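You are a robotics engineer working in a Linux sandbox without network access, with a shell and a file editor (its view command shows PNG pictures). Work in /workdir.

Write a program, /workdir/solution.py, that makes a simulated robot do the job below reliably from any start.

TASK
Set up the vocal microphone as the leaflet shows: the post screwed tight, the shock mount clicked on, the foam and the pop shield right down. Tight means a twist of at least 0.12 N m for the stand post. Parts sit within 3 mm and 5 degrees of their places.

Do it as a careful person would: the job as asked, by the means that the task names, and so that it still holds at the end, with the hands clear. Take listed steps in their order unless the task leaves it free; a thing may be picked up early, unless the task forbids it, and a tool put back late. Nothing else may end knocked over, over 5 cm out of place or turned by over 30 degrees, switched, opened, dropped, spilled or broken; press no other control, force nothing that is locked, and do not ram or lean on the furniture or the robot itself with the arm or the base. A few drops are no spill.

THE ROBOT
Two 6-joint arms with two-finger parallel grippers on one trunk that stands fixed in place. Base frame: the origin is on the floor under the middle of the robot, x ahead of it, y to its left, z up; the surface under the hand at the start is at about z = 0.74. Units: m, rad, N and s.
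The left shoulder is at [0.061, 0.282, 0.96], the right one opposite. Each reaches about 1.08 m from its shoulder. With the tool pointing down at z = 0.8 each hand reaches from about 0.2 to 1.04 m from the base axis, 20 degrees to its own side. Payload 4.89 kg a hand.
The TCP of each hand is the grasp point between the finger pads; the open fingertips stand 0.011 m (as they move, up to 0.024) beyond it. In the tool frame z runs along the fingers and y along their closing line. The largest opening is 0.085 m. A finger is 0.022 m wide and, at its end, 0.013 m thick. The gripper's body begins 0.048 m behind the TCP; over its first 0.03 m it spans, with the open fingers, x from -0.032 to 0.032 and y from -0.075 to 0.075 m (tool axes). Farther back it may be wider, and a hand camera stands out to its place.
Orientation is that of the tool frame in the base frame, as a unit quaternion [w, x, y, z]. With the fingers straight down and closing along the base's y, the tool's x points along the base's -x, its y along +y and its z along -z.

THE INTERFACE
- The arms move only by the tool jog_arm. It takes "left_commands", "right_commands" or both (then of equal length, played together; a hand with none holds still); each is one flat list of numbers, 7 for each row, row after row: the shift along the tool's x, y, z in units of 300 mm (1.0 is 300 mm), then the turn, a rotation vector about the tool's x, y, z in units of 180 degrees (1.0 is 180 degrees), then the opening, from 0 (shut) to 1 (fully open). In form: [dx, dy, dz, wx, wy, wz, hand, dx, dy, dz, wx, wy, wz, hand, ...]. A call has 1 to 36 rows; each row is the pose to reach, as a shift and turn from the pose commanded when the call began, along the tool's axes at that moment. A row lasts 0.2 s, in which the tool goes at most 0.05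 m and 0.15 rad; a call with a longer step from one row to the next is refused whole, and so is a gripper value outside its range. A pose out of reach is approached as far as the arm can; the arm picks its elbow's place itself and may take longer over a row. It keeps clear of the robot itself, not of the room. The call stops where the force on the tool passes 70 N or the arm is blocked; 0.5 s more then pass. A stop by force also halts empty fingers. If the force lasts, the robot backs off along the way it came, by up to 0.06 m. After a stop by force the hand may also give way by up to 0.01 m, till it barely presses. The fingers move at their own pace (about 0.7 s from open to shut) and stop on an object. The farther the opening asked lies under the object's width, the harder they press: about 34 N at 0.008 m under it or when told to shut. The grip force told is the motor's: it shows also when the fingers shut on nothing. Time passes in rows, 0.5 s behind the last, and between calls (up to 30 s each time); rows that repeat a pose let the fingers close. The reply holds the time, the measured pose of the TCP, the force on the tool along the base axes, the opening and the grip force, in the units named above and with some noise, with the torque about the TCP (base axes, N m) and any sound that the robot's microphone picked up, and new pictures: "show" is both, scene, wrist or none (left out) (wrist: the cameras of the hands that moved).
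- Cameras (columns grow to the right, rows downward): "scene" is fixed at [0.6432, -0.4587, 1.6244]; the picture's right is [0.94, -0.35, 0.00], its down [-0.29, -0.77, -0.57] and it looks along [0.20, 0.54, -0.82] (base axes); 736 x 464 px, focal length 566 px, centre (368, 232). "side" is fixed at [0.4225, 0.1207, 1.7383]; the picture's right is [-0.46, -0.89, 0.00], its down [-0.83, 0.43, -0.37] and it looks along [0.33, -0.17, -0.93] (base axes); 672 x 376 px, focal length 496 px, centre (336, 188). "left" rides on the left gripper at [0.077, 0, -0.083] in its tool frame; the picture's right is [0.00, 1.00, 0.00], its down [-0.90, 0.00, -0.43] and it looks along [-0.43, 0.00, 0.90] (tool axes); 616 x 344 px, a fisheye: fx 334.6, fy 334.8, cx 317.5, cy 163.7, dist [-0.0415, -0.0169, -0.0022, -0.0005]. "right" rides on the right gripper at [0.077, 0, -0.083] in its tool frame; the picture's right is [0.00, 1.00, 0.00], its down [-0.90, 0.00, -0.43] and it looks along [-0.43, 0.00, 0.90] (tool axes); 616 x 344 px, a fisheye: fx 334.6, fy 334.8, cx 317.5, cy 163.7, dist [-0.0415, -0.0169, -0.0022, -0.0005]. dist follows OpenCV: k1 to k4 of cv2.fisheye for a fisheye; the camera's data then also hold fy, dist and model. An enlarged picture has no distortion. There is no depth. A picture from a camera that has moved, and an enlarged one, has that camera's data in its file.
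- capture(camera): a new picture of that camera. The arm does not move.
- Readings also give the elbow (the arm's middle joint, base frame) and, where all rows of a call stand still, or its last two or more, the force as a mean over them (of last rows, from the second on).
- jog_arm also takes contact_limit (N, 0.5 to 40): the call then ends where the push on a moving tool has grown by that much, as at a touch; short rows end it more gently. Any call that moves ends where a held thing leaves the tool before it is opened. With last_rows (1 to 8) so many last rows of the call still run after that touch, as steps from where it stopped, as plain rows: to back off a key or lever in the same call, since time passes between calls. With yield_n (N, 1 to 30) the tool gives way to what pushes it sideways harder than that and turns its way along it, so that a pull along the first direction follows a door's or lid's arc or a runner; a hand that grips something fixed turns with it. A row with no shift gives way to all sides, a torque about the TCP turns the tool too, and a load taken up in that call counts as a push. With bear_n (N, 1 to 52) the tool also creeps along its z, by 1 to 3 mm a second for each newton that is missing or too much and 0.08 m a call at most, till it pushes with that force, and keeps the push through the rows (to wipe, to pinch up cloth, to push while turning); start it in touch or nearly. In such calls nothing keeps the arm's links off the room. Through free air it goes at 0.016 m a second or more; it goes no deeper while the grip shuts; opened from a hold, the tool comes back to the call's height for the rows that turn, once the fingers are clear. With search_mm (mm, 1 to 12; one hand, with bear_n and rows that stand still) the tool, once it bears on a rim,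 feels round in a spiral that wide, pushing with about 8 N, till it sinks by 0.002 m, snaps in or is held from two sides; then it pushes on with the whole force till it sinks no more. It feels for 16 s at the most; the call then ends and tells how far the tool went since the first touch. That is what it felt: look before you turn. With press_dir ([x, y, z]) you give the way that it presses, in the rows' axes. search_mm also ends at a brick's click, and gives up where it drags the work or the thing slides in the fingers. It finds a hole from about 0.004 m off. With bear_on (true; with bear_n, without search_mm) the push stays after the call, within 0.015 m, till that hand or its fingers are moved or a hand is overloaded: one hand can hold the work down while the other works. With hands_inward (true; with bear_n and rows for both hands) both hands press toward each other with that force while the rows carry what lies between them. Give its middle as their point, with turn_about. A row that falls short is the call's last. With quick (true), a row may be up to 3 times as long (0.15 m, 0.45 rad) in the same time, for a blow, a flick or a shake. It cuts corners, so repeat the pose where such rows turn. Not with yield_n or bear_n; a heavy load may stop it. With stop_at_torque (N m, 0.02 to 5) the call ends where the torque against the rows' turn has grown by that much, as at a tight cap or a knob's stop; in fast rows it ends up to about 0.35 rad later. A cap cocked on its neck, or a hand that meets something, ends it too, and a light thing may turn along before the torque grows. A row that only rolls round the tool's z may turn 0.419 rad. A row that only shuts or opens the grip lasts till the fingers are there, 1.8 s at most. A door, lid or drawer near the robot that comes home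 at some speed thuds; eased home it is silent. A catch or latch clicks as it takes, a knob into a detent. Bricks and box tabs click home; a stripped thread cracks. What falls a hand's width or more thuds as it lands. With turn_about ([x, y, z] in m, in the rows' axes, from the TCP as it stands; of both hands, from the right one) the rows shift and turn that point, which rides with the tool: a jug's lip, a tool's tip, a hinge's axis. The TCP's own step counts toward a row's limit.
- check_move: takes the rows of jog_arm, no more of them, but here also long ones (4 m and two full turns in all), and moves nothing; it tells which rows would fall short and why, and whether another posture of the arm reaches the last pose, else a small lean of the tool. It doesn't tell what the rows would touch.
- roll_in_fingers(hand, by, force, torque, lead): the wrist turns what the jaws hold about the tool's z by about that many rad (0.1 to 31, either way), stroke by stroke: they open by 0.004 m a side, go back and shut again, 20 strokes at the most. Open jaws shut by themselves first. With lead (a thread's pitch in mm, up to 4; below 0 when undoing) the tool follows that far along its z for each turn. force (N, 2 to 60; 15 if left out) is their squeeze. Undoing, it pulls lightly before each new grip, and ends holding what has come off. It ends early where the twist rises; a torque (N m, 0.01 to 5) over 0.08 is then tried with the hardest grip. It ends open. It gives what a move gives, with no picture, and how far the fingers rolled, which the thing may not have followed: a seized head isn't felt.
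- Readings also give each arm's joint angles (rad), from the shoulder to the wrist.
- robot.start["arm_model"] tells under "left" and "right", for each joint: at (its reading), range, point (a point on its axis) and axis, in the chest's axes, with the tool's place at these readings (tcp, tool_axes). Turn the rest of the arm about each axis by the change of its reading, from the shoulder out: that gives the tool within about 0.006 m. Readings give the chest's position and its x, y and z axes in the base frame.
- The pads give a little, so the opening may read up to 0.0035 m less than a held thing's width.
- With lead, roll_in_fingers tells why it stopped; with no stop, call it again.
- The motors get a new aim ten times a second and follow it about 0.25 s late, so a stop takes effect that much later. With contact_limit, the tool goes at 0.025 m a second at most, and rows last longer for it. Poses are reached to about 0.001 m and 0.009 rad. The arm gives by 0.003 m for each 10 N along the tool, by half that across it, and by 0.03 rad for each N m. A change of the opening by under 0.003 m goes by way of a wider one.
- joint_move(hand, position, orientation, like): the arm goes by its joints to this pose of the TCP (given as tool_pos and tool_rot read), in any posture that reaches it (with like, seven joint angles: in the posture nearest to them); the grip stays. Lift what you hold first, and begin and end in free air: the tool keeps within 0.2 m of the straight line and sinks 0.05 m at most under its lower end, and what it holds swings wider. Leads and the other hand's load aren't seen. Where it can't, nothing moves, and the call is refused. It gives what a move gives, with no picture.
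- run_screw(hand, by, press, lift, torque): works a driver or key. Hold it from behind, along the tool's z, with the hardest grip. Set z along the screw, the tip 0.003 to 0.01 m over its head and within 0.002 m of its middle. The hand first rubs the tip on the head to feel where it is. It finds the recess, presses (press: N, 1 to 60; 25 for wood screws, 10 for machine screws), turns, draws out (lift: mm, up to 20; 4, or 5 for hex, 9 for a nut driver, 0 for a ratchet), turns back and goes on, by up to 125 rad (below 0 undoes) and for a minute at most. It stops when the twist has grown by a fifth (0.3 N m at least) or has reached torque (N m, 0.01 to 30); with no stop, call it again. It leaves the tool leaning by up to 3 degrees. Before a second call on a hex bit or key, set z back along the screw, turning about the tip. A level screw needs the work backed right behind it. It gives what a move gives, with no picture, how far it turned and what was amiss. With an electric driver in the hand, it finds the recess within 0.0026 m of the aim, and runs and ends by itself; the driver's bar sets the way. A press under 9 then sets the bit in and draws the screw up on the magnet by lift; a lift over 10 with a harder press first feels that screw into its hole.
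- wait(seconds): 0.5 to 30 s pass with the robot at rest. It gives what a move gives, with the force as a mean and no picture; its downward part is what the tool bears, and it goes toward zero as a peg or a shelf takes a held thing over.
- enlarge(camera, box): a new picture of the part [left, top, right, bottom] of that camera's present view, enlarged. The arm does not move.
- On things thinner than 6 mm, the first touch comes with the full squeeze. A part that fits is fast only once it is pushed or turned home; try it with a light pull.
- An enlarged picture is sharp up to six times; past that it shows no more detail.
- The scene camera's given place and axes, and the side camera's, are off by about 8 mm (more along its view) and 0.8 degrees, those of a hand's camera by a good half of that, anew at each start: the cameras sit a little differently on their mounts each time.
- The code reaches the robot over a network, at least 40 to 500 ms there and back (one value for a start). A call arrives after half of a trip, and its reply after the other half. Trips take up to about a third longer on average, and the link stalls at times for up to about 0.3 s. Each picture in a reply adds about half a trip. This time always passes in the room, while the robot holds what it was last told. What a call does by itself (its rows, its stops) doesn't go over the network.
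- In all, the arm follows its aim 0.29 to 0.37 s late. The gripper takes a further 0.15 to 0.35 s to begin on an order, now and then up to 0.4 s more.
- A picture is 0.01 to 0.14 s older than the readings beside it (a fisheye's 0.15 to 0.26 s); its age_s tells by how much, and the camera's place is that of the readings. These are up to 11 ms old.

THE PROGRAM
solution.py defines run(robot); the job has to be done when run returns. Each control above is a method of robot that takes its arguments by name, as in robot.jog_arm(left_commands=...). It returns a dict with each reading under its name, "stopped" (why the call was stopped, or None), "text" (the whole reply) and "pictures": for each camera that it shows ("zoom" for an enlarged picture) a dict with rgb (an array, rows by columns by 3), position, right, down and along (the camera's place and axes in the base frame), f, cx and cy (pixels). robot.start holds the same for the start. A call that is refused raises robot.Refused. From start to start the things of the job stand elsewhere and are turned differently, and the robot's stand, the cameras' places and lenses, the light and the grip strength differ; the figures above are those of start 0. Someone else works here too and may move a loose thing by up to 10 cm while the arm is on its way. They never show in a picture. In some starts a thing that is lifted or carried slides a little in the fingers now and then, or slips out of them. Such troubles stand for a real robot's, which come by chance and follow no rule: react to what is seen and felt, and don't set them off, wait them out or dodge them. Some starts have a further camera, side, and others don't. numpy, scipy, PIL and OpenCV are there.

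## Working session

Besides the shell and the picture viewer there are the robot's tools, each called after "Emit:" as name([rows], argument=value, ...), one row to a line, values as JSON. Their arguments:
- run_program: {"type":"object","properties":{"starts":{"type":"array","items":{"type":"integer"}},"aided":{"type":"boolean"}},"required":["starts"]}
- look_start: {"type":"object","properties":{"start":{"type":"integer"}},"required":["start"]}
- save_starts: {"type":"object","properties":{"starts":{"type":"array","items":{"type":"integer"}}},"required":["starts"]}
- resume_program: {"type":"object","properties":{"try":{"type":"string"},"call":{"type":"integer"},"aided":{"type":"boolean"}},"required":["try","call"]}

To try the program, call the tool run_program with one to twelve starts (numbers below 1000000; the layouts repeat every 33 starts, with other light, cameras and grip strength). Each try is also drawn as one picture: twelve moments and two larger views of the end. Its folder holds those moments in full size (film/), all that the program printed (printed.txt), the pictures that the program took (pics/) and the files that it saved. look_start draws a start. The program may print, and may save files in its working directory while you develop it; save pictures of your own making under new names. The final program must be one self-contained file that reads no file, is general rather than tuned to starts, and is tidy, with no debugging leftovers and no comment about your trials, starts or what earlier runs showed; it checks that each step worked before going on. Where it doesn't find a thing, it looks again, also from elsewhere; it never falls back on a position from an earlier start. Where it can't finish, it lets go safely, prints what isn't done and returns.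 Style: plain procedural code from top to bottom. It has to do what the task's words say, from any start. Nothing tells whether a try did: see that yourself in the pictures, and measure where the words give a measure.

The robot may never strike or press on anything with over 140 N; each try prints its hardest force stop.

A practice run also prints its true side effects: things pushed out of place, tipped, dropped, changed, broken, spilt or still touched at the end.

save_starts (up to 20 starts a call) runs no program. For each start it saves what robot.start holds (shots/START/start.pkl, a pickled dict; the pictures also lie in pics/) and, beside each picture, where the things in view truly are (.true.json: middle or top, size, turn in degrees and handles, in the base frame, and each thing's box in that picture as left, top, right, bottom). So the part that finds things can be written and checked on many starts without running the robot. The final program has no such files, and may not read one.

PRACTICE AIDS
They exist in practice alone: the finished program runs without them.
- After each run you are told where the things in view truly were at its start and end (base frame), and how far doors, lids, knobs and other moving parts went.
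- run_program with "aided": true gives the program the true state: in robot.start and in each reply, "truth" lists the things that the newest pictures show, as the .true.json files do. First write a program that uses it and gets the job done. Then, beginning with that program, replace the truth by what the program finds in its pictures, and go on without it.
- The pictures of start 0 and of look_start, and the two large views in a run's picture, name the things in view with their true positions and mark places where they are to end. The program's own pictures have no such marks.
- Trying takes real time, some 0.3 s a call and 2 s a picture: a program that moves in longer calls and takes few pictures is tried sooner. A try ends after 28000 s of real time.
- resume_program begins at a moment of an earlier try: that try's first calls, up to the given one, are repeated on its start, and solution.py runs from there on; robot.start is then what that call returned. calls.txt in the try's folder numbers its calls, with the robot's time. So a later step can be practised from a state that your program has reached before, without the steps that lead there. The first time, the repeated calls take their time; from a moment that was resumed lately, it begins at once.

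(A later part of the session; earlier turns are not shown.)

View /workdir/runs/045_start538557/film.png

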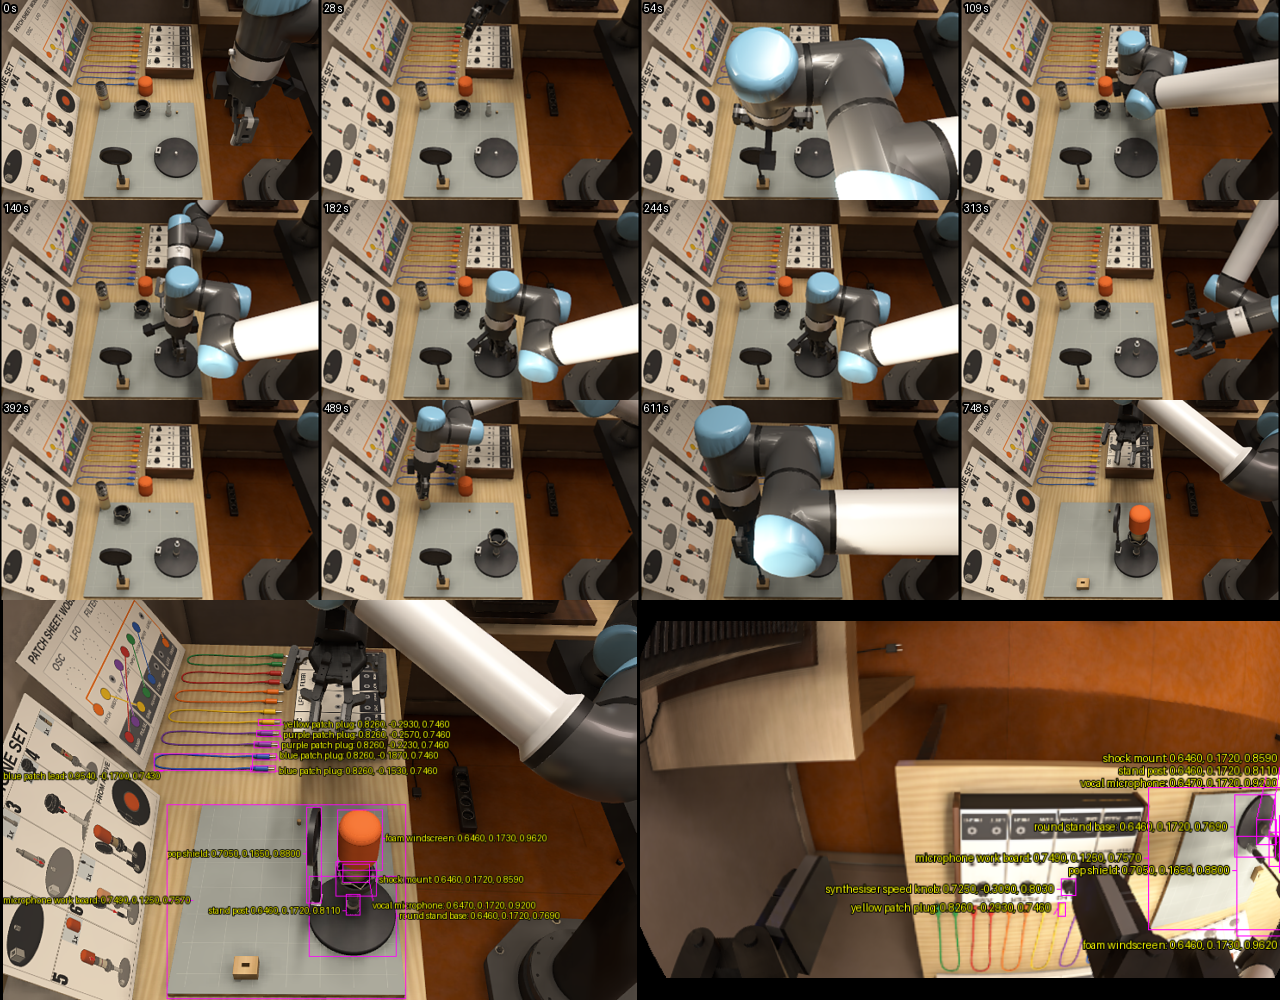

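```bash
cd /workdir && cat src/k_mate.py; cat src/z_dev.py; ls runs/045_start538557/pics | tail; ls runs/045_start538557/film
```

```text
# ---------------------------------------------------------------- putting a part on

def mouth_of(cell, part):
    return to_world(seat_of(cell, part), UP * part.depth)


def on_seat(cell, part):
    """A part's pose in the frame of its seat."""
    hand = holder_of(cell, part)
    pose = tool_of(cell, hand) @ cell.held[hand].pose if hand else cell.poses[part.name]
    return inv(seat_of(cell, part)) @ pose


def has_entered(cell, part):
    pose = on_seat(cell, part)
    return norm(pose[:2, 3]) < 4 * MM and -4 * MM < pose[2, 3] < part.depth - 3 * MM and tilt_of(pose) < 10 * DEGREE


def check_stack(cell, views, part, others):
    """Refines the pose of the stand, and that of the piece which takes the part."""
    stacked, base = [BASE] + cell.fitted, cell.poses[BASE.name]
    stack = [piece for each in stacked for piece in placed(each.shape, inv(base) @ cell.poses[each.name])]
    loose = standing_shapes(cell, [each.name for each in stacked])
    pose, share, _ = fit(views, stack, base, others + loose, base, [0.02] * 2 + [1e-5] * 4, 3 * MM)
    print('DEBUG  stack', ((pose - base)[:3, 3] / MM).round(1), round(share, 2), _, end=' ')
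    if share < 0.45:
        raise Trouble('the stand is no longer where it was')
    move_stack(cell, pose)
    pose, others = cell.poses[part.on.name], others + standing_shapes(cell, [part.on.name])
    if part is SHIELD:
        # Only the socket shows how the base is turned.
        pivot, others = pose @ motion(turn=(np.pi / 2, 0, 0)), others + placed(BASE.shape[:1], pose)
        pose, share, count = scan(views, BASE.shape[1:], pose, others, pivot,
                                  [(0, 0), (0, 0), (-0.4, 0.4)], [1e-5] * 4 + [0.05, 1e-5])
        print('socket', round(turn_of(inv(base) @ pose)[2] / DEGREE, 1), round(share, 2), count, end=' ')  # dbg
        if share > 0.5 and count > 25:
            move_stack(cell, pose)
    elif part is not POST:
        spread = [0.3 * MM] * 3 + [0.008] * 3
        cell.poses[part.on.name] = fit(views, part.on.shape, pose, others, pose, spread, 1.5 * MM)[0]


def measure_both(cell, hand, part):
    """Looks with both cameras at the held part and its place, and refines the poses of both."""
    views = [look(cell, side, mouth_of(cell, part) + UP * 0.02, 0.095) for side in SIDE]
    check_stack(cell, views, part, placed(part.shape, tool_of(cell, hand) @ cell.held[hand].pose))
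    measure_held(cell, hand, views)
    print('off', (on_seat(cell, part)[:3, 3] / MM).round(1), round(tilt_of(on_seat(cell, part)) / DEGREE, 1))  # dbg


def tool_over_seat(cell, hand, part, height):
    """The tool pose that holds the part in line with its seat, at a height over it.
    A slight lean is left as it is, since the arm turns only in coarse steps."""
    pose, tool, held = on_seat(cell, part), tool_of(cell, hand), cell.held[hand]
    spin = np.arctan2(pose[1, 0] - pose[0, 1], pose[0, 0] + pose[1, 1])
    spin = np.round(spin / np.pi) * np.pi if part is SHIELD else spin
    goal = seat_of(cell, part) @ motion(UP * height, UP * spin)
    if angle_between(goal, tool @ held.pose) > 0.6 * DEGREE:
        return goal @ inv(held.pose)
    return frame_of((tool + goal - tool @ held.pose)[:3, 3], aim_of(cell, hand)[:3, :3])


def line_up(cell, hand, part):
    """Brings the held part just over its place, until the pictures show it in line."""
    for _ in range(4):
        measure_both(cell, hand, part)
        pose = on_seat(cell, part)
        approach(cell, hand, tool_over_seat(cell, hand, part, part.depth + 5 * MM))
        if norm(pose[:2, 3]) < 2.5 * MM and tilt_of(pose) < 1.5 * DEGREE and pose[2, 3] < part.depth + 10 * MM:
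            return


def seating_for(cell, hand):
    """The pose on its seat that suits the held part best; None if it cannot be put on as it is held."""
    held = cell.held[hand]
    return best_seating(cell, around_seat(cell, held.part), hand, held.part, inv(held.pose), held.width)[1]


def insert(cell, hand, part):
    """Carries the held part to its place and slides it on; tells whether a click was heard."""
    held, place = cell.held[hand], seating_for(cell, hand)
    if place is None:
        raise Trouble(f'the {part.name} cannot be put on as it is held')
    park(cell, OTHER[hand])
    travel(cell, hand, raised(place, part.depth + HOVER) @ inv(held.pose))
    watch(cell, OTHER[hand], mouth_of(cell, part) + UP * 0.01, 0.1, tool_of(cell, hand)[:3, 1])
    for attempt in range(4):
        line_up(cell, hand, part)
        goal = tool_over_seat(cell, hand, part, -2 * MM - part.push * 0.3 * MM)
        if part is SHIELD:
            # It stays upright in its loose socket if the blade slides down the wall toward which it tends to lean.
            side = -np.sign(held.origin[2, 0]) * (goal @ held.pose)[:3, 0]
            goal = frame_of(side * 0.01 * norm(held.pose[:3, 3])) @ goal
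        heard = slide(cell, hand, goal, step=2 * MM, contact_limit=part.push)['text']
        print('DEBUG pushed', (on_seat(cell, part)[:3, 3] / MM).round(1), cell.reading[f'{hand}_wrist_force'], heard.count('snap'), cell.reading['stopped'] and cell.reading['stopped'][:20])
        if attempt and not has_entered(cell, part):
            tool = aim_of(cell, hand)
            heard += jog(cell, hand, [tool] * 2, bear_n=max(part.push, 8), search_mm=3,
                         press_dir=(-UP @ tool[:3, :3]).tolist())['text']
        if part is not POST and 'snap' not in heard and has_entered(cell, part) and on_seat(cell, part)[2, 3] > MM:
            goal = raised(aim_of(cell, hand), -on_seat(cell, part)[2, 3] - 4 * MM)
            heard += slide(cell, hand, goal, step=2 * MM, contact_limit=max(part.push, 10))['text']
            print('DEBUG pushed again', (on_seat(cell, part)[:3, 3] / MM).round(1), cell.reading[f'{hand}_wrist_force'])
        if part is MOUNT and 'snap' not in heard:
            measure_both(cell, hand, part)
        if has_entered(cell, part):
            return 'snap' in heard
        slide(cell, hand, raised(aim_of(cell, hand), 8 * MM))
    raise Trouble(f'the {part.name} does not go on')


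def inspect(cell, hand, part):
    """Looks from the side at a part that has been let go, and refines its pose."""
    height, radius = (0.1, 0.13) if part is SHIELD else (0.01, 0.1)
    target = mouth_of(cell, part) + UP * height
    watch(cell, OTHER[hand], target, radius, tool_of(cell, hand)[:3, 1])
    views = [look(cell, side, target, radius) for side in SIDE]
    check_stack(cell, views, part, [])
    pose, share, _ = fit_on_seat(cell, views, part)
    if share < 0.4:
        raise Trouble(f'the {part.name} is not seen on its place')
    cell.poses[part.name] = pose
    print('inspect', part.name, (on_seat(cell, part)[:3, 3] / MM).round(1), round(tilt_of(on_seat(cell, part)) / DEGREE, 1), round(share, 2))  # dbg


def come_from_above(cell, part, height, opening):
    """Sends the hand with the most room over a part on its place, pointing down.
    Returns the hand and its pose with the TCP at a height on the part's axis."""
    around, pose = around_seat(cell, part), seat_of(cell, part) @ frame_of(UP * on_seat(cell, part)[2, 3])
    tools = [pose @ spin @ motion(UP * height, (0, np.pi, 0)) for spin in spins_of(BASE)]
    choices = [(tool, backed(tool, APPROACH)) for tool in tools]
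    _, number, hand = min(((*cheapest(cell, around, hand, choices, bare_hand(opening)), hand) for hand in SIDE),
                          key=lambda entry: entry[0])
    if number is None:
        raise Trouble(f'no hand can get over the {part.name}')
    park(cell, OTHER[hand])
    set_opening(cell, hand, opening)
    travel(cell, hand, choices[number][1])
    check_stack(cell, [look(cell, hand, pose[:3, 3], 0.1)], part, [])
    shift = seat_of(cell, part) @ frame_of(UP * on_seat(cell, part)[2, 3]) @ inv(pose)
    return hand, shift @ tools[number]


def press_home(cell, part):
    """Presses on a part's top with the fingertips; returns the hand."""
    top, opening = part.top
    hand, touching = come_from_above(cell, part, top + tip_reach(opening), opening)
    force = part.push + 10
    approach(cell, hand, backed(touching, 6 * MM))
    travel_down = on_seat(cell, part)[2, 3] + 3 * MM + force * 0.3 * MM
    slide(cell, hand, backed(touching, -travel_down), step=1.5 * MM, contact_limit=force)
    slide(cell, hand, backed(touching, APPROACH))
    return hand


# ---------------------------------------------------------------- screwing the post down

COLLAR_GRIP, COLLAR_WIDTH, THREAD_LEAD = 0.032, 0.022, 1.4 * MM / (2 * np.pi)
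LEAST_TWIST, GOOD_TWIST = 0.145, 0.175


def free_rolls(cell, hand, tool, opening):
    """The spans of angles by which the tool can be rolled about its z without meeting anything."""
    around = surroundings(cell, hand, [POST.name, BASE.name])
    angles = np.arange(-2.8, 2.81, 0.1) - joints_for(hand, tool)[5]
    free = [clearance(cell, around, hand, tool @ spun(angle), bare_hand(opening))[0] > 0.01 for angle in angles]
    return [(angles[span][0], angles[span][-1]) for span in ndimage.find_objects(ndimage.label(free)[0])]


def stroke(cell, hand, start, axis, angle, sink):
    """Turns the post clockwise about an axis given in the tool frame, sinking with its thread;
    tells whether the twist has risen."""
    tools = [start @ axis @ motion(UP * min(turn * THREAD_LEAD, sink), UP * turn) @ inv(axis)
             for turn in np.linspace(0, angle, int(angle / 0.135) + 2)[1:]]
    return bool(follow(cell, hand, tools, rest=0, stop_at_torque=0.1)['stopped'])


def start_thread(cell, hand):
    """Gives the post its first turn before it is let go, where it is held from above."""
    tool, axis = aim_of(cell, hand), cell.held[hand].pose @ motion(turn=(np.pi, 0, 0))
    if tilt_of(axis) < 5 * DEGREE:
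        for low, high in free_rolls(cell, hand, tool, COLLAR_WIDTH + RELEASE_ROOM):
            if low <= 0.1 < high:
                stroke(cell, hand, backed(tool, -0.6 * MM), axis, min(high, 4.2), 2 * MM)


def roll_by(cell, hand, angle):
    start = aim_of(cell, hand)
    turns = np.linspace(0, angle, int(abs(angle) / 0.38) + 2)[1:]
    return follow(cell, hand, [start @ spun(turn) for turn in turns], rest=int(len(turns) > 1))


def creep_tight(cell, hand):
    """Turns on in small steps until the twist is good or has stopped growing; returns the highest twist."""
    twists = []
    for _ in range(24):
        twists.append(roll_by(cell, hand, 0.02)[f'{hand}_ft_torque'][2])
        if len(twists) >= 6 and not 0.05 < np.mean(twists[-6:]) < GOOD_TWIST:
            break
    print('DEBUG twists', twists)
    return np.convolve(twists, np.ones(6) / 6, 'valid').max()


def screw_down(cell):
    """Turns the post by its collar, stroke by stroke, until it is tight; returns the hand."""
    opening, gap = COLLAR_WIDTH + RELEASE_ROOM, max(on_seat(cell, POST)[2, 3], 0)
    hand, tool = come_from_above(cell, POST, COLLAR_GRIP, opening)
    approach(cell, hand, tool)
    low, high = max(free_rolls(cell, hand, tool, opening), default=(0, 0),
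                    key=lambda span: (span[0] <= 0.1 and span[1] >= -0.1, span[1] - span[0]))
    sweep = min(high - low - 0.5, 4.2)
    if sweep < 0.3:
        raise Trouble('there is no room to turn the post')
    tool, turned_by, twist = tool @ spun(high - 0.5 - sweep), 0, 0
    print('DEBUG screw', hand, round(low, 1), round(high, 1), round(gap / MM, 1))
    while twist < LEAST_TWIST and turned_by < 48:
        start = backed(tool, -min(turned_by * THREAD_LEAD, gap))
        roll_by(cell, hand, joints_for(hand, start)[5] - joints_for(hand, tool_of(cell, hand))[5])
        slide(cell, hand, start)
        set_opening(cell, hand, 0)
        if abs(cell.reading[f'{hand}_opening'] - COLLAR_WIDTH) > 4 * MM:
            raise Trouble('the fingers did not close well on the collar')
        if stroke(cell, hand, start, np.eye(4), sweep, max(gap - turned_by * THREAD_LEAD, 0)):
            twist = creep_tight(cell, hand)
        turned_by += max(joints_for(hand, tool_of(cell, hand))[5] - joints_for(hand, start)[5], 0.3)
        print('DEBUG  stroke', round(turned_by, 1), cell.reading[f'{hand}_wrist_force'], cell.reading[f'{hand}_opening'], round(twist, 3))
        set_opening(cell, hand, opening)
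    slide(cell, hand, backed(tool_of(cell, hand), APPROACH), step=0.015)
    if twist < LEAST_TWIST:
        raise Trouble('the post does not get tight')
    return hand

import time as _time, builtins as _b, traceback as _tb, pickle as _pk
_run = run
_new_cell = new_cell
_S = {}
def new_cell(robot):
    _S['cell'] = _new_cell(robot); return _S['cell']
def print(*a, **k):
    s = ' '.join(map(str, a))
    with open('log.txt', 'a') as f:
        if s.startswith(('DEBUG', 'T', 'Not')): f.write('[%4.0f %4.0f] ' % (_time.time() - _S['t0'], _S['cell'].reading.get('time_s', 0)))
        f.write(s.replace('DEBUG ', '') + k.get('end', '\n'))
    if s.startswith(('Trouble', 'Not done')): _b.print(s[:140])
    if s.startswith(('T', 'Not')):
        c = _S['cell']; _S['n'] = _S.get('n', 0) + 1
        _pk.dump({k: v for k, v in vars(c).items() if k != 'robot'} | dict(reading={k: v for k, v in c.reading.items() if k != 'pictures'}), open('cell%d.pkl' % _S['n'], 'wb'))
def run(robot):
    _S['t0'] = _time.time(); _S['n'] = 0
    try:
        _run(robot)
    except Exception:
        _b.print(_tb.format_exc()[-1200:])
    _b.print('real', round(_time.time() - _S['t0']), 's')
312_zoom.json
312_zoom.png
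315_zoom.json
315_zoom.png
316_zoom.json
316_zoom.png
324_zoom.json
324_zoom.png
325_zoom.json
325_zoom.png
00_0s.png
01_28s.png
02_54s.png
03_109s.png
04_140s.png
05_182s.png
06_244s.png
07_313s.png
08_392s.png
09_489s.png
10_611s.png
11_748s.png
```

```bash
cd /workdir && cat src/i_look.py; cat src/c_arm.py; cat runs/045_start538557/pics/324_zoom.json; cat runs/045_start538557/pics/325_zoom.json; cat lab.py
```

```text
# ---------------------------------------------------------------- looking

# For the left hand: where the camera is, what it looks at, and its heading in degrees.
SURVEY = [((0.72, 0.00, 1.17), (0.86, 0.16), 60), ((0.62, 0.16, 1.17), (0.70, 0.16), 10),
          ((0.50, -0.04, 1.14), (0.78, 0.02), -20), ((0.50, 0.28, 1.14), (0.76, 0.08), -35),
          ((0.74, 0.36, 1.14), (0.76, 0.06), -90), ((0.76, 0.12, 1.18), (0.80, 0.08), -160)]
SURVEY_SHIFTS = [(0, 0), (0.06, 0.14), (-0.1, 0.07)]


def viewing_pose(eye, target, side):
    """The tool pose whose camera, on the given side of the hand, sees the target clear of the fingers."""
    along = unit(target - eye)
    y = unit(cross(along, side))
    z = np.cos(0.28) * along + np.sin(0.28) * cross(y, along)
    return frame_of(eye, np.array([cross(y, z), y, z]).T) @ frame_of(-CAMERA_AT)


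def look(cell, hand, target, radius):
    """An enlarged picture, from where the hand is, of the space around a point."""
    lens, tool = cell.lens[hand], tool_of(cell, hand)
    local = to_local(tool @ lens.frame, target)
    middle = lens.centre + lens.focal * np.arccos(unit(local)[2]) * unit(local[:2])
    half = np.clip(lens.focal * np.arctan(radius / norm(local)), 35, lens.size[1] / 2 - 2)
    middle = np.clip(middle, half + 1, lens.size - half - 1)
    reply = cell.robot.enlarge(camera=hand, box=np.r_[middle - half, middle + half].astype(int).tolist())
    blockers = [placed(fingers(cell.reading[f'{side}_opening']) + HOUSING + CAMERA_BOX * (side != hand),
                       tool_of(cell, side)) for side in SIDE]
    view = make_view(reply['pictures']['zoom'], hand, sum(blockers, []))
    correct(cell, view)
    add_search_maps(view)
    return view


def survey(cell, shift):
    """Pictures of the table from many sides, by each hand that is empty; the shift moves what they aim at."""
    views = []
    for hand in ('right', 'left'):
        if cell.held[hand]:
            continue
        park(cell, OTHER[hand])
        set_opening(cell, hand, FULL_OPENING)
        mirror = np.array([1, SIDE[hand], 1])
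        for eye, target, heading in SURVEY:
            eye = (eye + np.array([0, shift[1], 0.02 * any(shift)])) * mirror + [0, 0.03, 0]
            target = np.r_[np.add(target, shift), BOARD_TOP] * mirror + [0, 0.03, 0]
            goal = viewing_pose(eye, target, -spun(heading * DEGREE)[:3, 0] * mirror)
            path = plan_path(cell, hand, goal) if joint_margin(joints_for(hand, goal)) > 0.02 else None
            if path:
                travel(cell, hand, goal, path)
                views.append(look(cell, hand, target, 0.68 * norm(target - eye)))
        park(cell, hand)
    return views


def seat_of(cell, part):
    return cell.poses[part.on.name] @ part.seat


def move_stack(cell, pose):
    """Gives the base a new pose, and with it all that sits on it."""
    change = pose @ inv(cell.poses[BASE.name])
    for part in [BASE] + cell.fitted:
        cell.poses[part.name] = change @ cell.poses[part.name]


def fit_on_seat(cell, views, part):
    """The best fit of a part on or somewhat above its seat."""
    seat, lean = seat_of(cell, part), 0.08 * (part is SHIELD)
    return scan(views, part.shape, seat, standing_shapes(cell, [part.name]), seat,
                [(0, 0), (0, part.depth), (-lean, lean)], [1.5 * MM, 1.5 * MM, 5 * MM, 0.04, 0.04, 0.04])


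def locate(cell, views, part, others, current):
    """A part's pose, or None. It is sought on its seat if its step is under way, where it last was, and all over."""
    found = (None, 0.0, 0)
    if part is current and part.on.name in cell.poses:
        found = fit_on_seat(cell, views, part)
    if found[1] < SURE_SHARE and part.name in cell.poses:
        found = max(found, settle(cell, views, part, cell.poses[part.name], others, 4 * MM), key=share_of)
    if found[1] < SURE_SHARE:
        found = max(found, search(cell, views, part, others), key=share_of)
    if found[1] > LEAST_SHARE and not part.mark:
        # A round part looks much the same end over end.
        flipped = found[0] @ motion(2 * part.shape[0].middle, (np.pi, 0, 0))
        found = max(found, settle(cell, views, part, flipped, others, 3 * MM),
                    key=lambda fitting: (fitting[1] - LEAST_SHARE) * fitting[2])
    pose, share, count = found
    print('DEBUG found', part.name, None if pose is None else (pose[:3, 3].round(4), round(tilt_of(pose) / DEGREE)), round(share, 2), count)
    return pose if share > LEAST_SHARE and count > 100 else None


def check_fitted(cell, views):
    """Takes a fitted part that is no longer on its seat, and all after it, for loose again."""
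    for number, part in enumerate(cell.fitted):
        _, share, count = fit_on_seat(cell, views, part)
        if count > 50 and share < 0.3:
            del cell.fitted[number:]
            raise Trouble(f'the {part.name} has come off')


def find_parts(cell, views, current):
    """Finds the base and the loose parts anew."""
    fitted = [part.name for part in cell.fitted]
    loose = [part for part in PARTS if part.name not in fitted and not holder_of(cell, part)]
    cell.missing = set()
    for number, part in enumerate(loose):
        others = standing_shapes(cell, [later.name for later in loose[number:]] + fitted * (part is BASE))
        pose = locate(cell, views, part, others, current)
        if pose is None:
            cell.missing.add(part.name)
        elif part is BASE and cell.fitted:
            move_stack(cell, pose)
            check_fitted(cell, views)
        else:
            cell.poses[part.name] = pose


def look_around(cell, current):
    """Surveys the table, again from elsewhere if need be, until the base and the current part are found."""
    views = []
    for shift in SURVEY_SHIFTS[cell.false_leads % 3:] + SURVEY_SHIFTS[:cell.false_leads % 3]:
        views = views[-12:] + survey(cell, shift)
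        if not cell.calibrated:
            cell.calibrated = calibrate(cell, views)
            if not cell.calibrated:
                continue
        find_parts(cell, views, current)
        if not cell.mapped:
            if SHIELD.name in cell.poses and tilt_of(cell.poses[SHIELD.name]) < 8 * DEGREE:
                cell.fixtures = placed(SHIELD_HOLDER, cell.poses[SHIELD.name])
            cell.clutter, cell.mapped = find_clutter(cell, views), not cell.missing
        if not cell.missing & {BASE.name, current.name}:
            return
    raise Trouble(f'could not find the {" or the ".join(sorted(cell.missing)) or "board"}')


def watch(cell, hand, target, radius, across, rises=(0.25, 0.5, 0.75)):
    """Brings a hand's camera to a clear side view of the space around a point, if it can along a direction."""
    around, options = surroundings(cell, hand), []
    now = joints_for(hand, tool_of(cell, hand))
    set_opening(cell, hand, FULL_OPENING)
    distances = radius * np.array([2.3, 3, 3.8])
    for way, rise, distance, side in product(level_directions(24), rises, distances, (UP, -UP)):
        eye = target + distance * (np.cos(rise) * way + np.sin(rise) * UP)
        tool = viewing_pose(eye, target, side)
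        joints = joints_for(hand, tool)
        if joint_margin(joints) > 0.1:
            cost = 2 * rise + 4 * distance - 1.5 * abs(way @ across) + 0.08 * norm(joints - now)
            options.append((cost + 0.1 * cell.rng.random(), eye, tool))
    for _, eye, tool in sorted(options, key=lambda option: option[0]):
        sight = np.linspace(target, eye, 30)
        clear = around.tree.query(sight[norm((sight - target)[:, :2], axis=1) > 0.042])[0].min() > 0.011
        if clear and (clearance(cell, around, hand, tool, hand_shape(cell, hand)) > [0.035, 0.07]).all():
            path = plan_path(cell, hand, tool)
            if path:
                travel(cell, hand, tool, path)
                return
    raise Trouble(f'the {hand} hand finds no place to watch from')

# ---------------------------------------------------------------- the arms

SIDE = dict(left=1, right=-1)
OTHER = dict(left='right', right='left')
UPPER_ARM, FOREARM, WRIST_SIDE, WRIST_STEP, WRIST_TO_TCP = 0.425, 0.3922, 0.1333, 0.0997, 0.2417
JOINT_LOW = np.array([-1.5, -0.9, 0.3, -0.6, 0.45, -2.9])
JOINT_HIGH = np.array([1.5, 1.7, 2.5, 4.2, 2.7, 2.9])
FULL_OPENING = 0.085
CAMERA_AT = np.array([0.077, 0, -0.083])
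HOUSING = [block((0, 0, -72), (44, 156, 48)), block((0, 68, -42), (32, 18, 16)), block((0, -68, -42), (32, 18, 16)),
           turned([(0, -240), (40, -240), (40, -85), (32, -55), (0, -55)]), block((-45, 0, -107), (24, 44, 40))]
CAMERA_BOX = [block((70, 0, -103), (64, 46, 50))]
# No hand goes where the robot's trunk is, or where the amplifier may stand on its right.
KEEP_OUT = [block((0, 0, 1000), (320, 2000, 2000)), block((300, -900, 600), (640, 560, 1200))]


def cross(a, b):
    return np.array([a[1] * b[2] - a[2] * b[1], a[2] * b[0] - a[0] * b[2], a[0] * b[1] - a[1] * b[0]])


def shoulder_of(hand):
    return np.array([0.06, 0.42 * SIDE[hand], 0.96])


def joints_for(hand, tool):
    """Pan, lift, elbow, wrist pitch, wrist yaw and roll for a tool pose, elbow up;
    an elbow angle of zero means out of reach."""
    x, y, z = tool[:3, :3].T
    wrist = tool[:3, 3] - WRIST_TO_TCP * z - shoulder_of(hand)
    pan = np.arctan2(wrist[1], wrist[0]) + SIDE[hand] * np.arcsin(min(1, WRIST_SIDE / norm(wrist[:2])))
    out, across = np.array([np.cos(pan), np.sin(pan), 0]), np.array([-np.sin(pan), np.cos(pan), 0])
    step = unit(cross(z, across))
    wrist = wrist - WRIST_STEP * step
    span = np.hypot(wrist @ out, wrist[2])
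    elbow = np.arccos(np.clip((span ** 2 - UPPER_ARM ** 2 - FOREARM ** 2) / (2 * UPPER_ARM * FOREARM), -1, 1))
    lift = np.arctan2(wrist @ out, wrist[2]) - np.arctan2(FOREARM * np.sin(elbow), UPPER_ARM + FOREARM * np.cos(elbow))
    pitch = np.arctan2(step[2], step @ out) + lift + elbow
    return np.array([pan, lift, elbow, pitch, np.arccos(np.clip(z @ across, -1, 1)), np.arctan2(step @ y, -step @ x)])


def arm_chain(hand, joints):
    """The tool pose for joint angles, and the corners of the arm from the shoulder to the wrist."""
    pan, lift, elbow, pitch, yaw, roll = joints
    out, across = np.array([np.cos(pan), np.sin(pan), 0]), np.array([-np.sin(pan), np.cos(pan), 0])
    shoulder, inward = shoulder_of(hand), -SIDE[hand] * WRIST_SIDE * across
    bend = shoulder + UPPER_ARM * (np.sin(lift) * out + np.cos(lift) * UP)
    end = bend + FOREARM * (np.sin(lift + elbow) * out + np.cos(lift + elbow) * UP)
    step = np.cos(pitch - lift - elbow) * out + np.sin(pitch - lift - elbow) * UP
    wrist = end + inward + WRIST_STEP * step
    z = np.cos(yaw) * across + np.sin(yaw) * cross(across, step)
    x = np.sin(roll) * cross(step, z) - np.cos(roll) * step
    tool = frame_of(wrist + WRIST_TO_TCP * z, np.array([x, cross(z, x), z]).T)
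    return tool, np.array([shoulder + inward, bend + inward, bend, end, end + inward, wrist])


def joint_margin(joints):
    return min((joints - JOINT_LOW).min(), (JOINT_HIGH - joints).min())


def arm_balls(corners):
    """Centres of balls of 7 cm radius that cover an arm's links."""
    return np.concatenate([np.linspace(a, b, int(norm(b - a) / 0.06) + 2)[1:] for a, b in zip(corners, corners[1:])])


def tip_reach(opening):
    """How far the fingertips stand beyond the TCP."""
    return 0.024 - 0.013 * (opening / FULL_OPENING) ** 2


def fingers(opening):
    side, tip = opening / 2 / MM, tip_reach(opening) / MM
    return [piece for sign in (1, -1) for piece in (block((0, sign * (side + 6.5), tip - 22), (22, 13, 44)),
                                                    block((0, sign * (side + 17), tip - 54), (38, 32, 24)))]

{"position": [0.6938, 0.0442, 1.1149], "right": [0.9934, -0.1136, -0.015], "down": [-0.1021, -0.8191, -0.5646], "along": [0.0519, 0.5624, -0.8252], "f": 524.2, "cx": 306.7, "cy": 254.0, "age_s": 0.228}{"position": [0.3787, -0.02, 0.9862], "right": [-0.4982, 0.867, -0.0016], "down": [0.0735, 0.0441, 0.9964], "along": [0.8639, 0.4963, -0.0857], "f": 825.6, "cx": 312.6, "cy": 472.2, "age_s": 0.238}import glob,json,time,sys,pickle
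for f in sorted(glob.glob('/workdir/src/[a-y]_*.py')): exec(compile(open(f).read(),f,'exec'))
from PIL import Image
np.set_printoptions(precision=3,suppress=True,linewidth=170)
def bare_cell():
    return SimpleNamespace(offset={h:np.zeros(3) for h in SIDE},mounting={h:np.eye(4) for h in SIDE},poses={},board=None)
def load(f,hand,opening=0.085):
    p=json.load(open(f[:-4]+'.json')); p['rgb']=np.array(Image.open(f).convert('RGB'))
    a=np.radians(25.5); told=frame_of(p['position'],np.c_[p['right'],p['down'],p['along']])
    camf=frame_of(CAMERA_AT,np.array([[0,1,0],[-np.cos(a),0,-np.sin(a)],[-np.sin(a),0,np.cos(a)]]).T)
    v=make_view(p,hand,placed(fingers(opening)+HOUSING,told@inv(camf))); v.file=f
    return v
def survey_views(run,k=0):
    fs=sorted(glob.glob(f'/workdir/runs/{run}/pics/*zoom.png'))[k:24:2]
    return [load(f,'right' if i<6 else 'left') for i,f in enumerate(fs)]
def draw(v,shape,size=300,others=[],pad=0.6,gam=0.7):
    P,N=clear_edges(v,shape,others,0.002)
    if len(P)<3: return np.zeros((size,size,3),np.uint8)
    uv=project(v,P); m=(uv.min(0)+uv.max(0))/2; h=np.ptp(uv,axis=0).max()*pad; s=size/2/h
    im=cv2.warpAffine((255*(v.rgb/255)**gam).astype(np.uint8),np.array([[s,0,size/2-s*m[0]],[0,s,size/2-s*m[1]]]),(size,size),flags=cv2.INTER_CUBIC)
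    e,w=edge_offsets(v,P,N,0.0012); sl=0.0005+0.5*norm(P[0]-v.frame[:3,3])/v.focal
    for p,ok in zip((uv-m)*s+size/2,(abs(e)<sl)&(w>0.5)): cv2.circle(im,tuple(np.round(p*16).astype(int).tolist()),12,(0,255,0) if ok else (255,0,255),-1,cv2.LINE_AA,4)
    return im
def sheet(ims,cols,out='/workdir/v/a.png'):
    ims=ims+[ims[0]*0]*(-len(ims)%cols); Image.fromarray(np.vstack([np.hstack(ims[i:i+cols]) for i in range(0,len(ims),cols)])).save(out)
FULL=dict(base='round stand base',post='stand post',mount='shock mount',mic='vocal microphone',foam='foam windscreen',shield='pop shield')
MID=dict(base=17,post=38,mount=26,mic=62.5,foam=34,shield=112)
def truth(s):
    T={}
    for f in glob.glob(f'/workdir/shots/{s%33}/pics/*.true.json'):
        for t in json.load(open(f))['things']: T[t['name']]=t
    return T
PN=dict(zip(['base','shield','foam','mic','mount','post'],PARTS)); SHAPES={k:p.shape for k,p in PN.items()}
def topview(pts,val,lo,hi,scale=700,r=1):
    im=np.full((int(0.85*scale),int(1.3*scale),3),255,np.uint8); o=np.argsort(val)
    col=cv2.applyColorMap(np.uint8(np.clip((val-lo)/(hi-lo),0,1)*255)[:,None],cv2.COLORMAP_TURBO)[:,0,::-1]
    for x in np.arange(0.4,1.25,0.1): cv2.line(im,(0,int((1.22-x)*scale)),(9999,int((1.22-x)*scale)),(225,225,225)); cv2.putText(im,'%.1f'%x,(0,int((1.22-x)*scale)),0,0.4,(0,0,0))
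    for y in np.arange(-0.6,0.65,0.1): cv2.line(im,(int((0.65-y)*scale),0),(int((0.65-y)*scale),9999),(225,225,225)); cv2.putText(im,'%.1f'%y,(int((0.65-y)*scale),12),0,0.4,(0,0,0))
    for p,k in zip(pts[o],col[o]): cv2.circle(im,(int((0.65-p[1])*scale),int((1.22-p[0])*scale)),r,k.tolist(),-1)
    return im
def run_cell(run,n):
    c=SimpleNamespace(**pickle.load(open(f'/workdir/runs/{run}/cell{n}.pkl','rb')))
    by={p.name:p for p in PARTS}; c.fitted=[by[p.name] for p in c.fitted]
    for h in c.held.values():
        if h: h.part=by[h.part.name]
    return c
def run_view(run,k,c,hand=None,opening=0.085):
    f=f'/workdir/runs/{run}/pics/{k:03d}_zoom.png'; p=json.load(open(f[:-4]+'.json'))
    v=load(f,hand or p.get('camera') or p.get('of'),opening); correct(c,v); return v
def first_survey(run,c):
    fs=sorted(glob.glob(f'/workdir/runs/{run}/pics/*zoom.png'))[:12]
    V=[load(f,'right' if i<6 else 'left') for i,f in enumerate(fs)]
    for v in V: correct(c,v)
    return V
```

```bash
cd /workdir && cat src/j_grasp.py; cat src/g_clutter.py
```

```text
# ---------------------------------------------------------------- picking a part up

RELEASE_ROOM, APPROACH, HOVER = 0.011, 0.07, 0.035


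def pick_openings(width):
    """The wide and the narrow opening with which to reach for a part."""
    return width + min(0.02, 1.5 * width), width + 8 * MM


def spins_of(part):
    """Turns about its axis that leave a part as it is."""
    return [spun(angle * DEGREE) for angle in range(0, 360, 180 if part is SHIELD else 15)]


def cheapest(cell, around, hand, choices, shape):
    """Of several series of tool poses, the least cramped one's cost and number."""
    ranked = []
    for number, tools in enumerate(choices):
        joints = [joints_for(hand, tool) for tool in tools]
        margin = min(map(joint_margin, joints))
        if margin > 0.03:
            yaw, roll = joints[0][4:]
            ranked.append((2 * np.exp(-margin / 0.15) + 0.1 * abs(roll) + 0.3 * abs(yaw - np.pi / 2), number))
    best = (np.inf, None)
    for cost, number in sorted(ranked):
        if cost > best[0]:
            break
        gaps = np.ones(2)
        for tool in choices[number]:
            gaps = np.minimum(gaps, clearance(cell, around, hand, tool, shape))
            if gaps.min() < 2 * MM:
                break
        else:
            best = min(best, (cost + np.exp(-gaps / [0.012, 0.004]) @ [6, 2], number))
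    return best


def best_placing(cell, around, hand, places, rise, grasp, width):
    """Of several poses for a part held by this grasp, the cost of the best one and that pose."""
    choices = [(tool, raised(tool, rise), backed(tool, APPROACH)) for tool in np.array(places) @ grasp]
    cost, number = cheapest(cell, around, hand, choices, bare_hand(width + RELEASE_ROOM))
    return cost, None if number is None else places[number]


def touches(shape, grasp, width):
    return distance_to(shape, to_world(grasp, surface_points(bare_hand(width + 2 * MM), 4 * MM))).min() < 0


def around_seat(cell, part):
    return surroundings(cell, leave_out=[part.name] + [part.on.name] * (part.on is not BASE))


def best_seating(cell, around, hand, part, grasp, width):
    if part.on is not BASE and touches(placed(part.on.shape, inv(part.seat)), grasp, width):
        return np.inf, None
    places = [seat_of(cell, part) @ spin for spin in spins_of(part)]
    return best_placing(cell, around, hand, places, part.depth + HOVER, grasp, width)


def grasps_for(part):
    """Tool poses in a part's frame, with their costs and widths."""
    grasps = []
    for way in part.grips:
        for pitch, stand_off in product(np.union1d(way.pitches, -way.pitches), way.stand_offs):
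            tool = backed(spun(way.facing) @ motion(UP * way.height, (0, np.pi + pitch, 0)), stand_off)
            if not touches(part.shape, tool, way.width):
                grasps.append((way.cost + abs(pitch) + 60 * (stand_off - way.stand_offs[0]), tool, way.width))
    return grasps


def choose_grasp(cell, part):
    """The hand, the spin, the grasp, its width and the opening that suit both the picking and the placing best.
    A grasp from which the part has to be handed over comes last."""
    pose, spins, best = cell.poses[part.name], spins_of(part), (np.inf, None)
    here, there = surroundings(cell, leave_out=[part.name]), around_seat(cell, part)
    options = [(cost + 5 * narrow + cell.doubt * cell.rng.random(), hand, grasp, width, opening)
               for cost, grasp, width in grasps_for(part) for hand in SIDE
               for narrow, opening in enumerate(pick_openings(width))]
    for cost, hand, grasp, width, opening in sorted(options, key=lambda option: option[0]):
        if cost > best[0]:
            break
        choices = [(tool, backed(tool, APPROACH / 2), backed(tool, APPROACH), raised(tool, 0.06))
                   for tool in (pose @ spin @ grasp for spin in spins)]
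        picking, number = cheapest(cell, here, hand, choices, bare_hand(opening) + fingers(width))
        if cost + picking < best[0]:
            total = cost + picking + min(best_seating(cell, there, hand, part, grasp, width)[0], 15)
            best = min(best, (total, (hand, spins[number], grasp, width, opening)), key=lambda entry: entry[0])
    if best[1] is None:
        raise Trouble(f'no hand can get at the {part.name}')
    print('DEBUG grasp', part.name, best[1][0], 'cost', round(best[0], 2), 'pitch', round(180 - tilt_of(best[1][2]) / DEGREE), (best[1][2][:3, 3] / MM).round(), round(best[1][4] / MM))
    return best[1]


def examine(cell, part):
    """Looks closely, from three sides, at a part that does not stand upright, and refines its pose."""
    corners = corners_of(placed(part.shape, cell.poses[part.name]))
    middle, radius = (corners.min(0) + corners.max(0)) / 2, norm(np.ptp(corners, axis=0)) / 2 + 0.02
    hand, views = 'left' if middle[1] > 0 else 'right', []
    park(cell, OTHER[hand])
    for across in level_directions(6)[:3]:
        watch(cell, hand, middle, max(radius, 0.1), across, rises=(0.8, 1.0, 1.2))
        views.append(look(cell, hand, middle, radius))
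    pose, share, _ = settle(cell, views, part, cell.poses[part.name], standing_shapes(cell, [part.name]), 5 * MM)
    print('DEBUG examined', part.name, pose[:3, 3].round(4), round(tilt_of(pose) / DEGREE), round(share, 2), _)
    if share < 0.5:
        cell.false_leads += 1
        raise Trouble(f'the {part.name} is not where it seemed to be')
    cell.poses[part.name] = pose


def check_loose(cell, hand, part, target):
    """Looks at a loose part from just before it, and refines its pose."""
    pose = cell.poses[part.name]
    lean = 1e-5 if tilt_of(pose) < 1e-3 else 0.02
    pose, share, _ = fit([look(cell, hand, target, 0.09)], part.shape, pose, standing_shapes(cell, [part.name]),
                         frame_of(target), [4 * MM, 4 * MM, lean / 40, lean, lean, 4 * lean], 5 * MM)
    print('DEBUG close', part.name, ((pose - cell.poses[part.name])[:3, 3] / MM).round(1), round(share, 2), _)
    if share < 0.35:
        raise Trouble(f'the {part.name} is no longer where it was')
    cell.poses[part.name] = pose


def grip_part(cell, hand, part, pose, grasp, width, origin):
    """Reaches for a part that has this pose, and closes the fingers on it."""
    approach(cell, hand, pose @ grasp)
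    set_opening(cell, hand, 0)
    if not -min(5 * MM, width / 2) < cell.reading[f'{hand}_opening'] - width < 2.5 * MM:
        raise Trouble(f'the fingers did not close well on the {part.name}')
    cell.held[hand] = SimpleNamespace(part=part, pose=inv(grasp), width=width, origin=origin)


def pick_up(cell, part):
    if tilt_of(cell.poses[part.name]) > 8 * DEGREE:
        examine(cell, part)
    if part is not SHIELD:
        pose = cell.poses[part.name]
        cell.poses[part.name] = along_axis(pose[:3, 3], pose[:3, 2])
    hand, spin, grasp, width, opening = choose_grasp(cell, part)
    goal = cell.poses[part.name] @ spin @ grasp
    park(cell, OTHER[hand])
    set_opening(cell, hand, opening)
    travel(cell, hand, backed(goal, APPROACH))
    check_loose(cell, hand, part, backed(goal, -0.02)[:3, 3])
    pose = cell.poses[part.name] @ spin
    grip_part(cell, hand, part, pose, grasp, width, pose)
    del cell.poses[part.name]
    slide(cell, hand, raised(pose @ grasp, 0.06), step=0.015)
    return hand


def measure_held(cell, hand, views):
    """Refines the pose of a part in the fingers, in which it may have slid and swung."""
    held, tool = cell.held[hand], tool_of(cell, hand)
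    shape, others, spread = held.part.shape, standing_shapes(cell), [3 * MM, 0.7 * MM, 4 * MM, 0.012, 0.06, 0.015]
    ranges = [(-0.022, 0.022), (-0.015, 0.03), (-0.35, 0.35)]
    fits = [scan(views, shape, tool @ held.pose, others, tool, ranges, spread)]
    # Held by its narrow ring, the shield can also hang a little toward either finger.
    for lean in (-0.015, 0.015) if held.part is SHIELD else ():
        start = tool @ motion(turn=(lean, 0, 0)) @ inv(tool) @ fits[0][0]
        fits.append(fit(views, shape, start, others, tool, spread, 3 * MM))
    pose, share, _ = max(fits, key=share_of)
    print('held', ((pose - tool @ held.pose)[:3, 3] / MM).round(1), round(share, 2), _, end=' ')  # dbg
    if share < 0.4:
        raise Trouble(f'the {held.part.name} is not seen well in the fingers')
    held.pose = inv(tool) @ pose


def let_go(cell, hand):
    """Opens the fingers, at first so little that they still steady the part, and draws the hand back."""
    held, tool = cell.held[hand], tool_of(cell, hand)
    width = held.width if held else cell.reading[f'{hand}_opening']
    if held:
        cell.poses[held.part.name], cell.held[hand] = tool @ held.pose, None
        set_opening(cell, hand, width + 3 * MM)
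    set_opening(cell, hand, width + RELEASE_ROOM)
    slide(cell, hand, backed(tool, APPROACH), step=0.015)


def resting_places(cell, around, part):
    """Poses for a part on the freest spots of the board: upright, and lying with the top toward the robot."""
    piece = part.shape[0]
    spots = to_world(cell.board, lattice(*[np.linspace(-0.12, 0.12, 13)] * 2, [0]).reshape(-1, 3))
    spots = spots[np.argsort(-around.tree.query(spots + UP * 0.02)[0])[:8:2]]
    upright = [frame_of(spot) for spot in spots]
    lying = [along_axis(spot + UP * piece.half[0], way) @ frame_of(-piece.middle)
             for spot in spots for way in level_directions(8) if way[0] < 0.1]
    return [[pose @ spin for pose in poses for spin in spins_of(part)
             if around.tree.query(to_world(pose, corners_of([piece])))[0].min() > 0.012] for poses in (upright, lying)]


def set_down(cell, hand):
    """Sets what the hand holds down on a free spot of the board, or else where it was taken from."""
    held, around = cell.held[hand], surroundings(cell)
    place = held.origin
    for places in resting_places(cell, around, held.part)[::-1] if held.part is not SHIELD else []:
        best = best_placing(cell, around, hand, places, 0.06, inv(held.pose), held.width)[1] if places else None
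        place = place if best is None else best
    goal = place @ inv(held.pose)
    park(cell, OTHER[hand])
    travel(cell, hand, raised(goal, 0.06))
    slide(cell, hand, raised(goal, -5 * MM), step=3 * MM, contact_limit=3)
    let_go(cell, hand)


# ---------------------------------------------------------------- passing a part to the other hand

MEETING_POINT = np.array([0.5, 0.0, 1.15])


def meeting_pose(cell, around, tools, shapes):
    """The best pose in the air for a part on which both hands have these tool poses and shapes, or None."""
    ranked = []
    for axes in Rotation.random(800, cell.rng).as_matrix():
        pose = frame_of(MEETING_POINT, axes) @ frame_of(-sum(tools.values())[:3, 3] / 2)
        margin = min(joint_margin(joints_for(hand, backed(pose @ tools[hand], back)))
                     for hand in SIDE for back in (0, APPROACH))
        if margin > 0.1:
            spread = sum(SIDE[hand] * -(pose @ tools[hand])[1, 2] for hand in SIDE)
            ranked.append((min(margin, 0.4) + 0.3 * spread, pose))
    for _, pose in sorted(ranked, key=lambda entry: -entry[0])[:20]:
        balls = [arm_balls(arm_chain(hand, joints_for(hand, pose @ tools[hand]))[1]) for hand in SIDE]
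        if cdist(*balls).min() > 0.2 and all(clearance(cell, around, hand, backed(pose @ tools[hand], back),
                                                       shapes[hand]).min() > 0.03
                                             for hand in SIDE for back in (0, APPROACH)):
            return pose
    return None


def choose_handover(cell, hand):
    """The other hand's spin, grasp and width with which it can take the held part and put it on,
    and the part's pose in the air for that. None if there is no such grasp."""
    held, taker = cell.held[hand], OTHER[hand]
    part, there, around = held.part, around_seat(cell, held.part), surroundings(cell)
    giving = [piece for back in (0, APPROACH / 2) for opening in (held.width, held.width + RELEASE_ROOM)
              for piece in placed(bare_hand(opening), backed(inv(held.pose), back))]
    options = [(cost + best_seating(cell, there, taker, part, grasp, width)[0], grasp, width)
               for cost, grasp, width in grasps_for(part)]
    for cost, grasp, width in sorted(options, key=lambda option: option[0]):
        shape = bare_hand(pick_openings(width)[0]) + fingers(width)
        points = surface_points(shape, 6 * MM)
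        gaps = [(min(distance_to(giving, to_world(backed(spin @ grasp, back), points)).min()
                     for back in (0, APPROACH / 2)), spin) for spin in spins_of(part) if cost < np.inf]
        for gap, spin in sorted(gaps, key=lambda entry: -entry[0])[:2]:
            tools, shapes = {hand: inv(held.pose), taker: spin @ grasp}, {hand: hand_shape(cell, hand), taker: shape}
            pose = meeting_pose(cell, around, tools, shapes) if gap > 5 * MM else None
            if pose is not None:
                print('DEBUG handover', taker, round(cost, 1), 'pitch', round(180 - tilt_of(grasp) / DEGREE), (grasp[:3, 3] / MM).round(), 'gap', round(gap / MM))
                return spin, grasp, width, pose
    return None


def hand_over(cell, hand, spin, grasp, width, pose):
    """Passes the held part to the other hand in the air."""
    held, taker = cell.held[hand], OTHER[hand]
    park(cell, taker)
    travel(cell, hand, pose @ inv(held.pose))
    set_opening(cell, taker, pick_openings(width)[0])
    travel(cell, taker, backed(pose @ spin @ grasp, APPROACH))
    measure_held(cell, hand, [look(cell, side, MEETING_POINT, 0.11) for side in SIDE])
    print('DEBUG measured')
    grip_part(cell, taker, held.part, tool_of(cell, hand) @ held.pose @ spin, grasp, width, held.origin @ spin)
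    cell.held[hand] = None
    let_go(cell, hand)

# ---------------------------------------------------------------- other things on the table

SYNTHESISER_HEIGHT, SHEET_HEIGHT = 0.066, 0.27


def triangulate_features(views):
    """Points at which at least three pictures show the same feature."""
    found = [crossings(views[k], views[m], *rays)[0] for (k, m), rays in match_features(views, 0.004).items()]
    points, sources = np.concatenate(found), np.repeat(np.arange(len(found)), list(map(len, found)))
    return points[[len(set(sources[near])) >= 3 for near in cKDTree(points).query_ball_point(points, 3 * MM)]]


def thinned(points, spacing):
    return points[np.unique(np.round(points / spacing), axis=0, return_index=True)[1]]


def covered_table(cell, views):
    """Points on top of the things over patches where no picture shows the bare table."""
    step = 5 * MM
    front, back = cell.board[0, 3] - BOARD_HALF[0], cell.board[0, 3] + BOARD_HALF[0]
    plane = lattice(np.arange(front, 1.2, step), np.arange(-0.62, 0.62, step), [TABLE_TOP])[:, :, 0]
    beyond = (np.abs(to_local(cell.board, plane)[..., :2]) - BOARD_HALF).max(-1)
    bare, count = 0, 0
    for view in views:
        pixels = project(view, plane)
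        seen, tone = sample(view.mask, pixels) > 0.99, sample(cv2.GaussianBlur(view.tone, (0, 0), 2), pixels)
        rim = seen & (beyond > 0.01) & (beyond < 0.06)
        if rim.sum() > 200:
            # Where the picture is burnt out, it says little.
            say = seen * np.where(sample(view.rgb, pixels).min(2) > 240, 0.05, 1)
            tone = tone - np.median(tone[rim], axis=0)
            bare = bare + say * ((np.ptp(tone, axis=2) < 0.16) & (np.abs(tone.mean(2)) < 0.45))
            count = count + say
    by_part = np.any([distance_to(standing_shapes(cell), plane + UP * z) < 0.022 for z in (0.01, 0.04, 0.07)], axis=0)
    covered = ndimage.binary_closing((bare <= 0.2 * count) & (beyond > 0.01) & ~by_part, np.ones((2, 2)))
    covered = ndimage.binary_opening(covered, np.ones((7, 7)))
    # Beside the board stands the synthesiser; behind it stand sheets that lean back.
    behind = covered & (plane[..., 0] > back)
    heights = np.where(behind, np.minimum(2.2 * step * np.cumsum(behind, axis=0), SHEET_HEIGHT), SYNTHESISER_HEIGHT)
    return plane[covered] + np.outer(heights[covered], UP)


def find_clutter(cell, views):
    """Points that fill the things which are no parts of the job, and the board's edge."""
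    points = thinned(triangulate_features(views), 8 * MM)
    height = points[:, 2] - ground_at(cell, points)
    keep = (height > 5 * MM) & (height < 0.3) & (distance_to(standing_shapes(cell), points) > 0.012)
    points, low = points[keep], height[keep] < 0.015
    bodies = points[~low][(cdist(points[~low], points[~low]) < 0.06).sum(1) >= 4]
    i, j = np.nonzero(cdist(bodies, bodies) < 0.1)
    tops = thinned(np.r_[np.linspace(bodies[i], bodies[j], 7).reshape(-1, 3), covered_table(cell, views)], 0.01)
    columns = np.linspace(tops, tops * [1, 1, 0] + UP * TABLE_TOP, 15).reshape(-1, 3)
    corners = to_world(cell.board, np.c_[BOARD_HALF * [[1, 1], [1, -1], [-1, -1], [-1, 1]], np.zeros(4)])
    rim = np.linspace(corners, np.roll(corners, 1, 0), 60).reshape(-1, 3)
    return np.concatenate([points[low], tops, thinned(columns, 0.02), rim])
```

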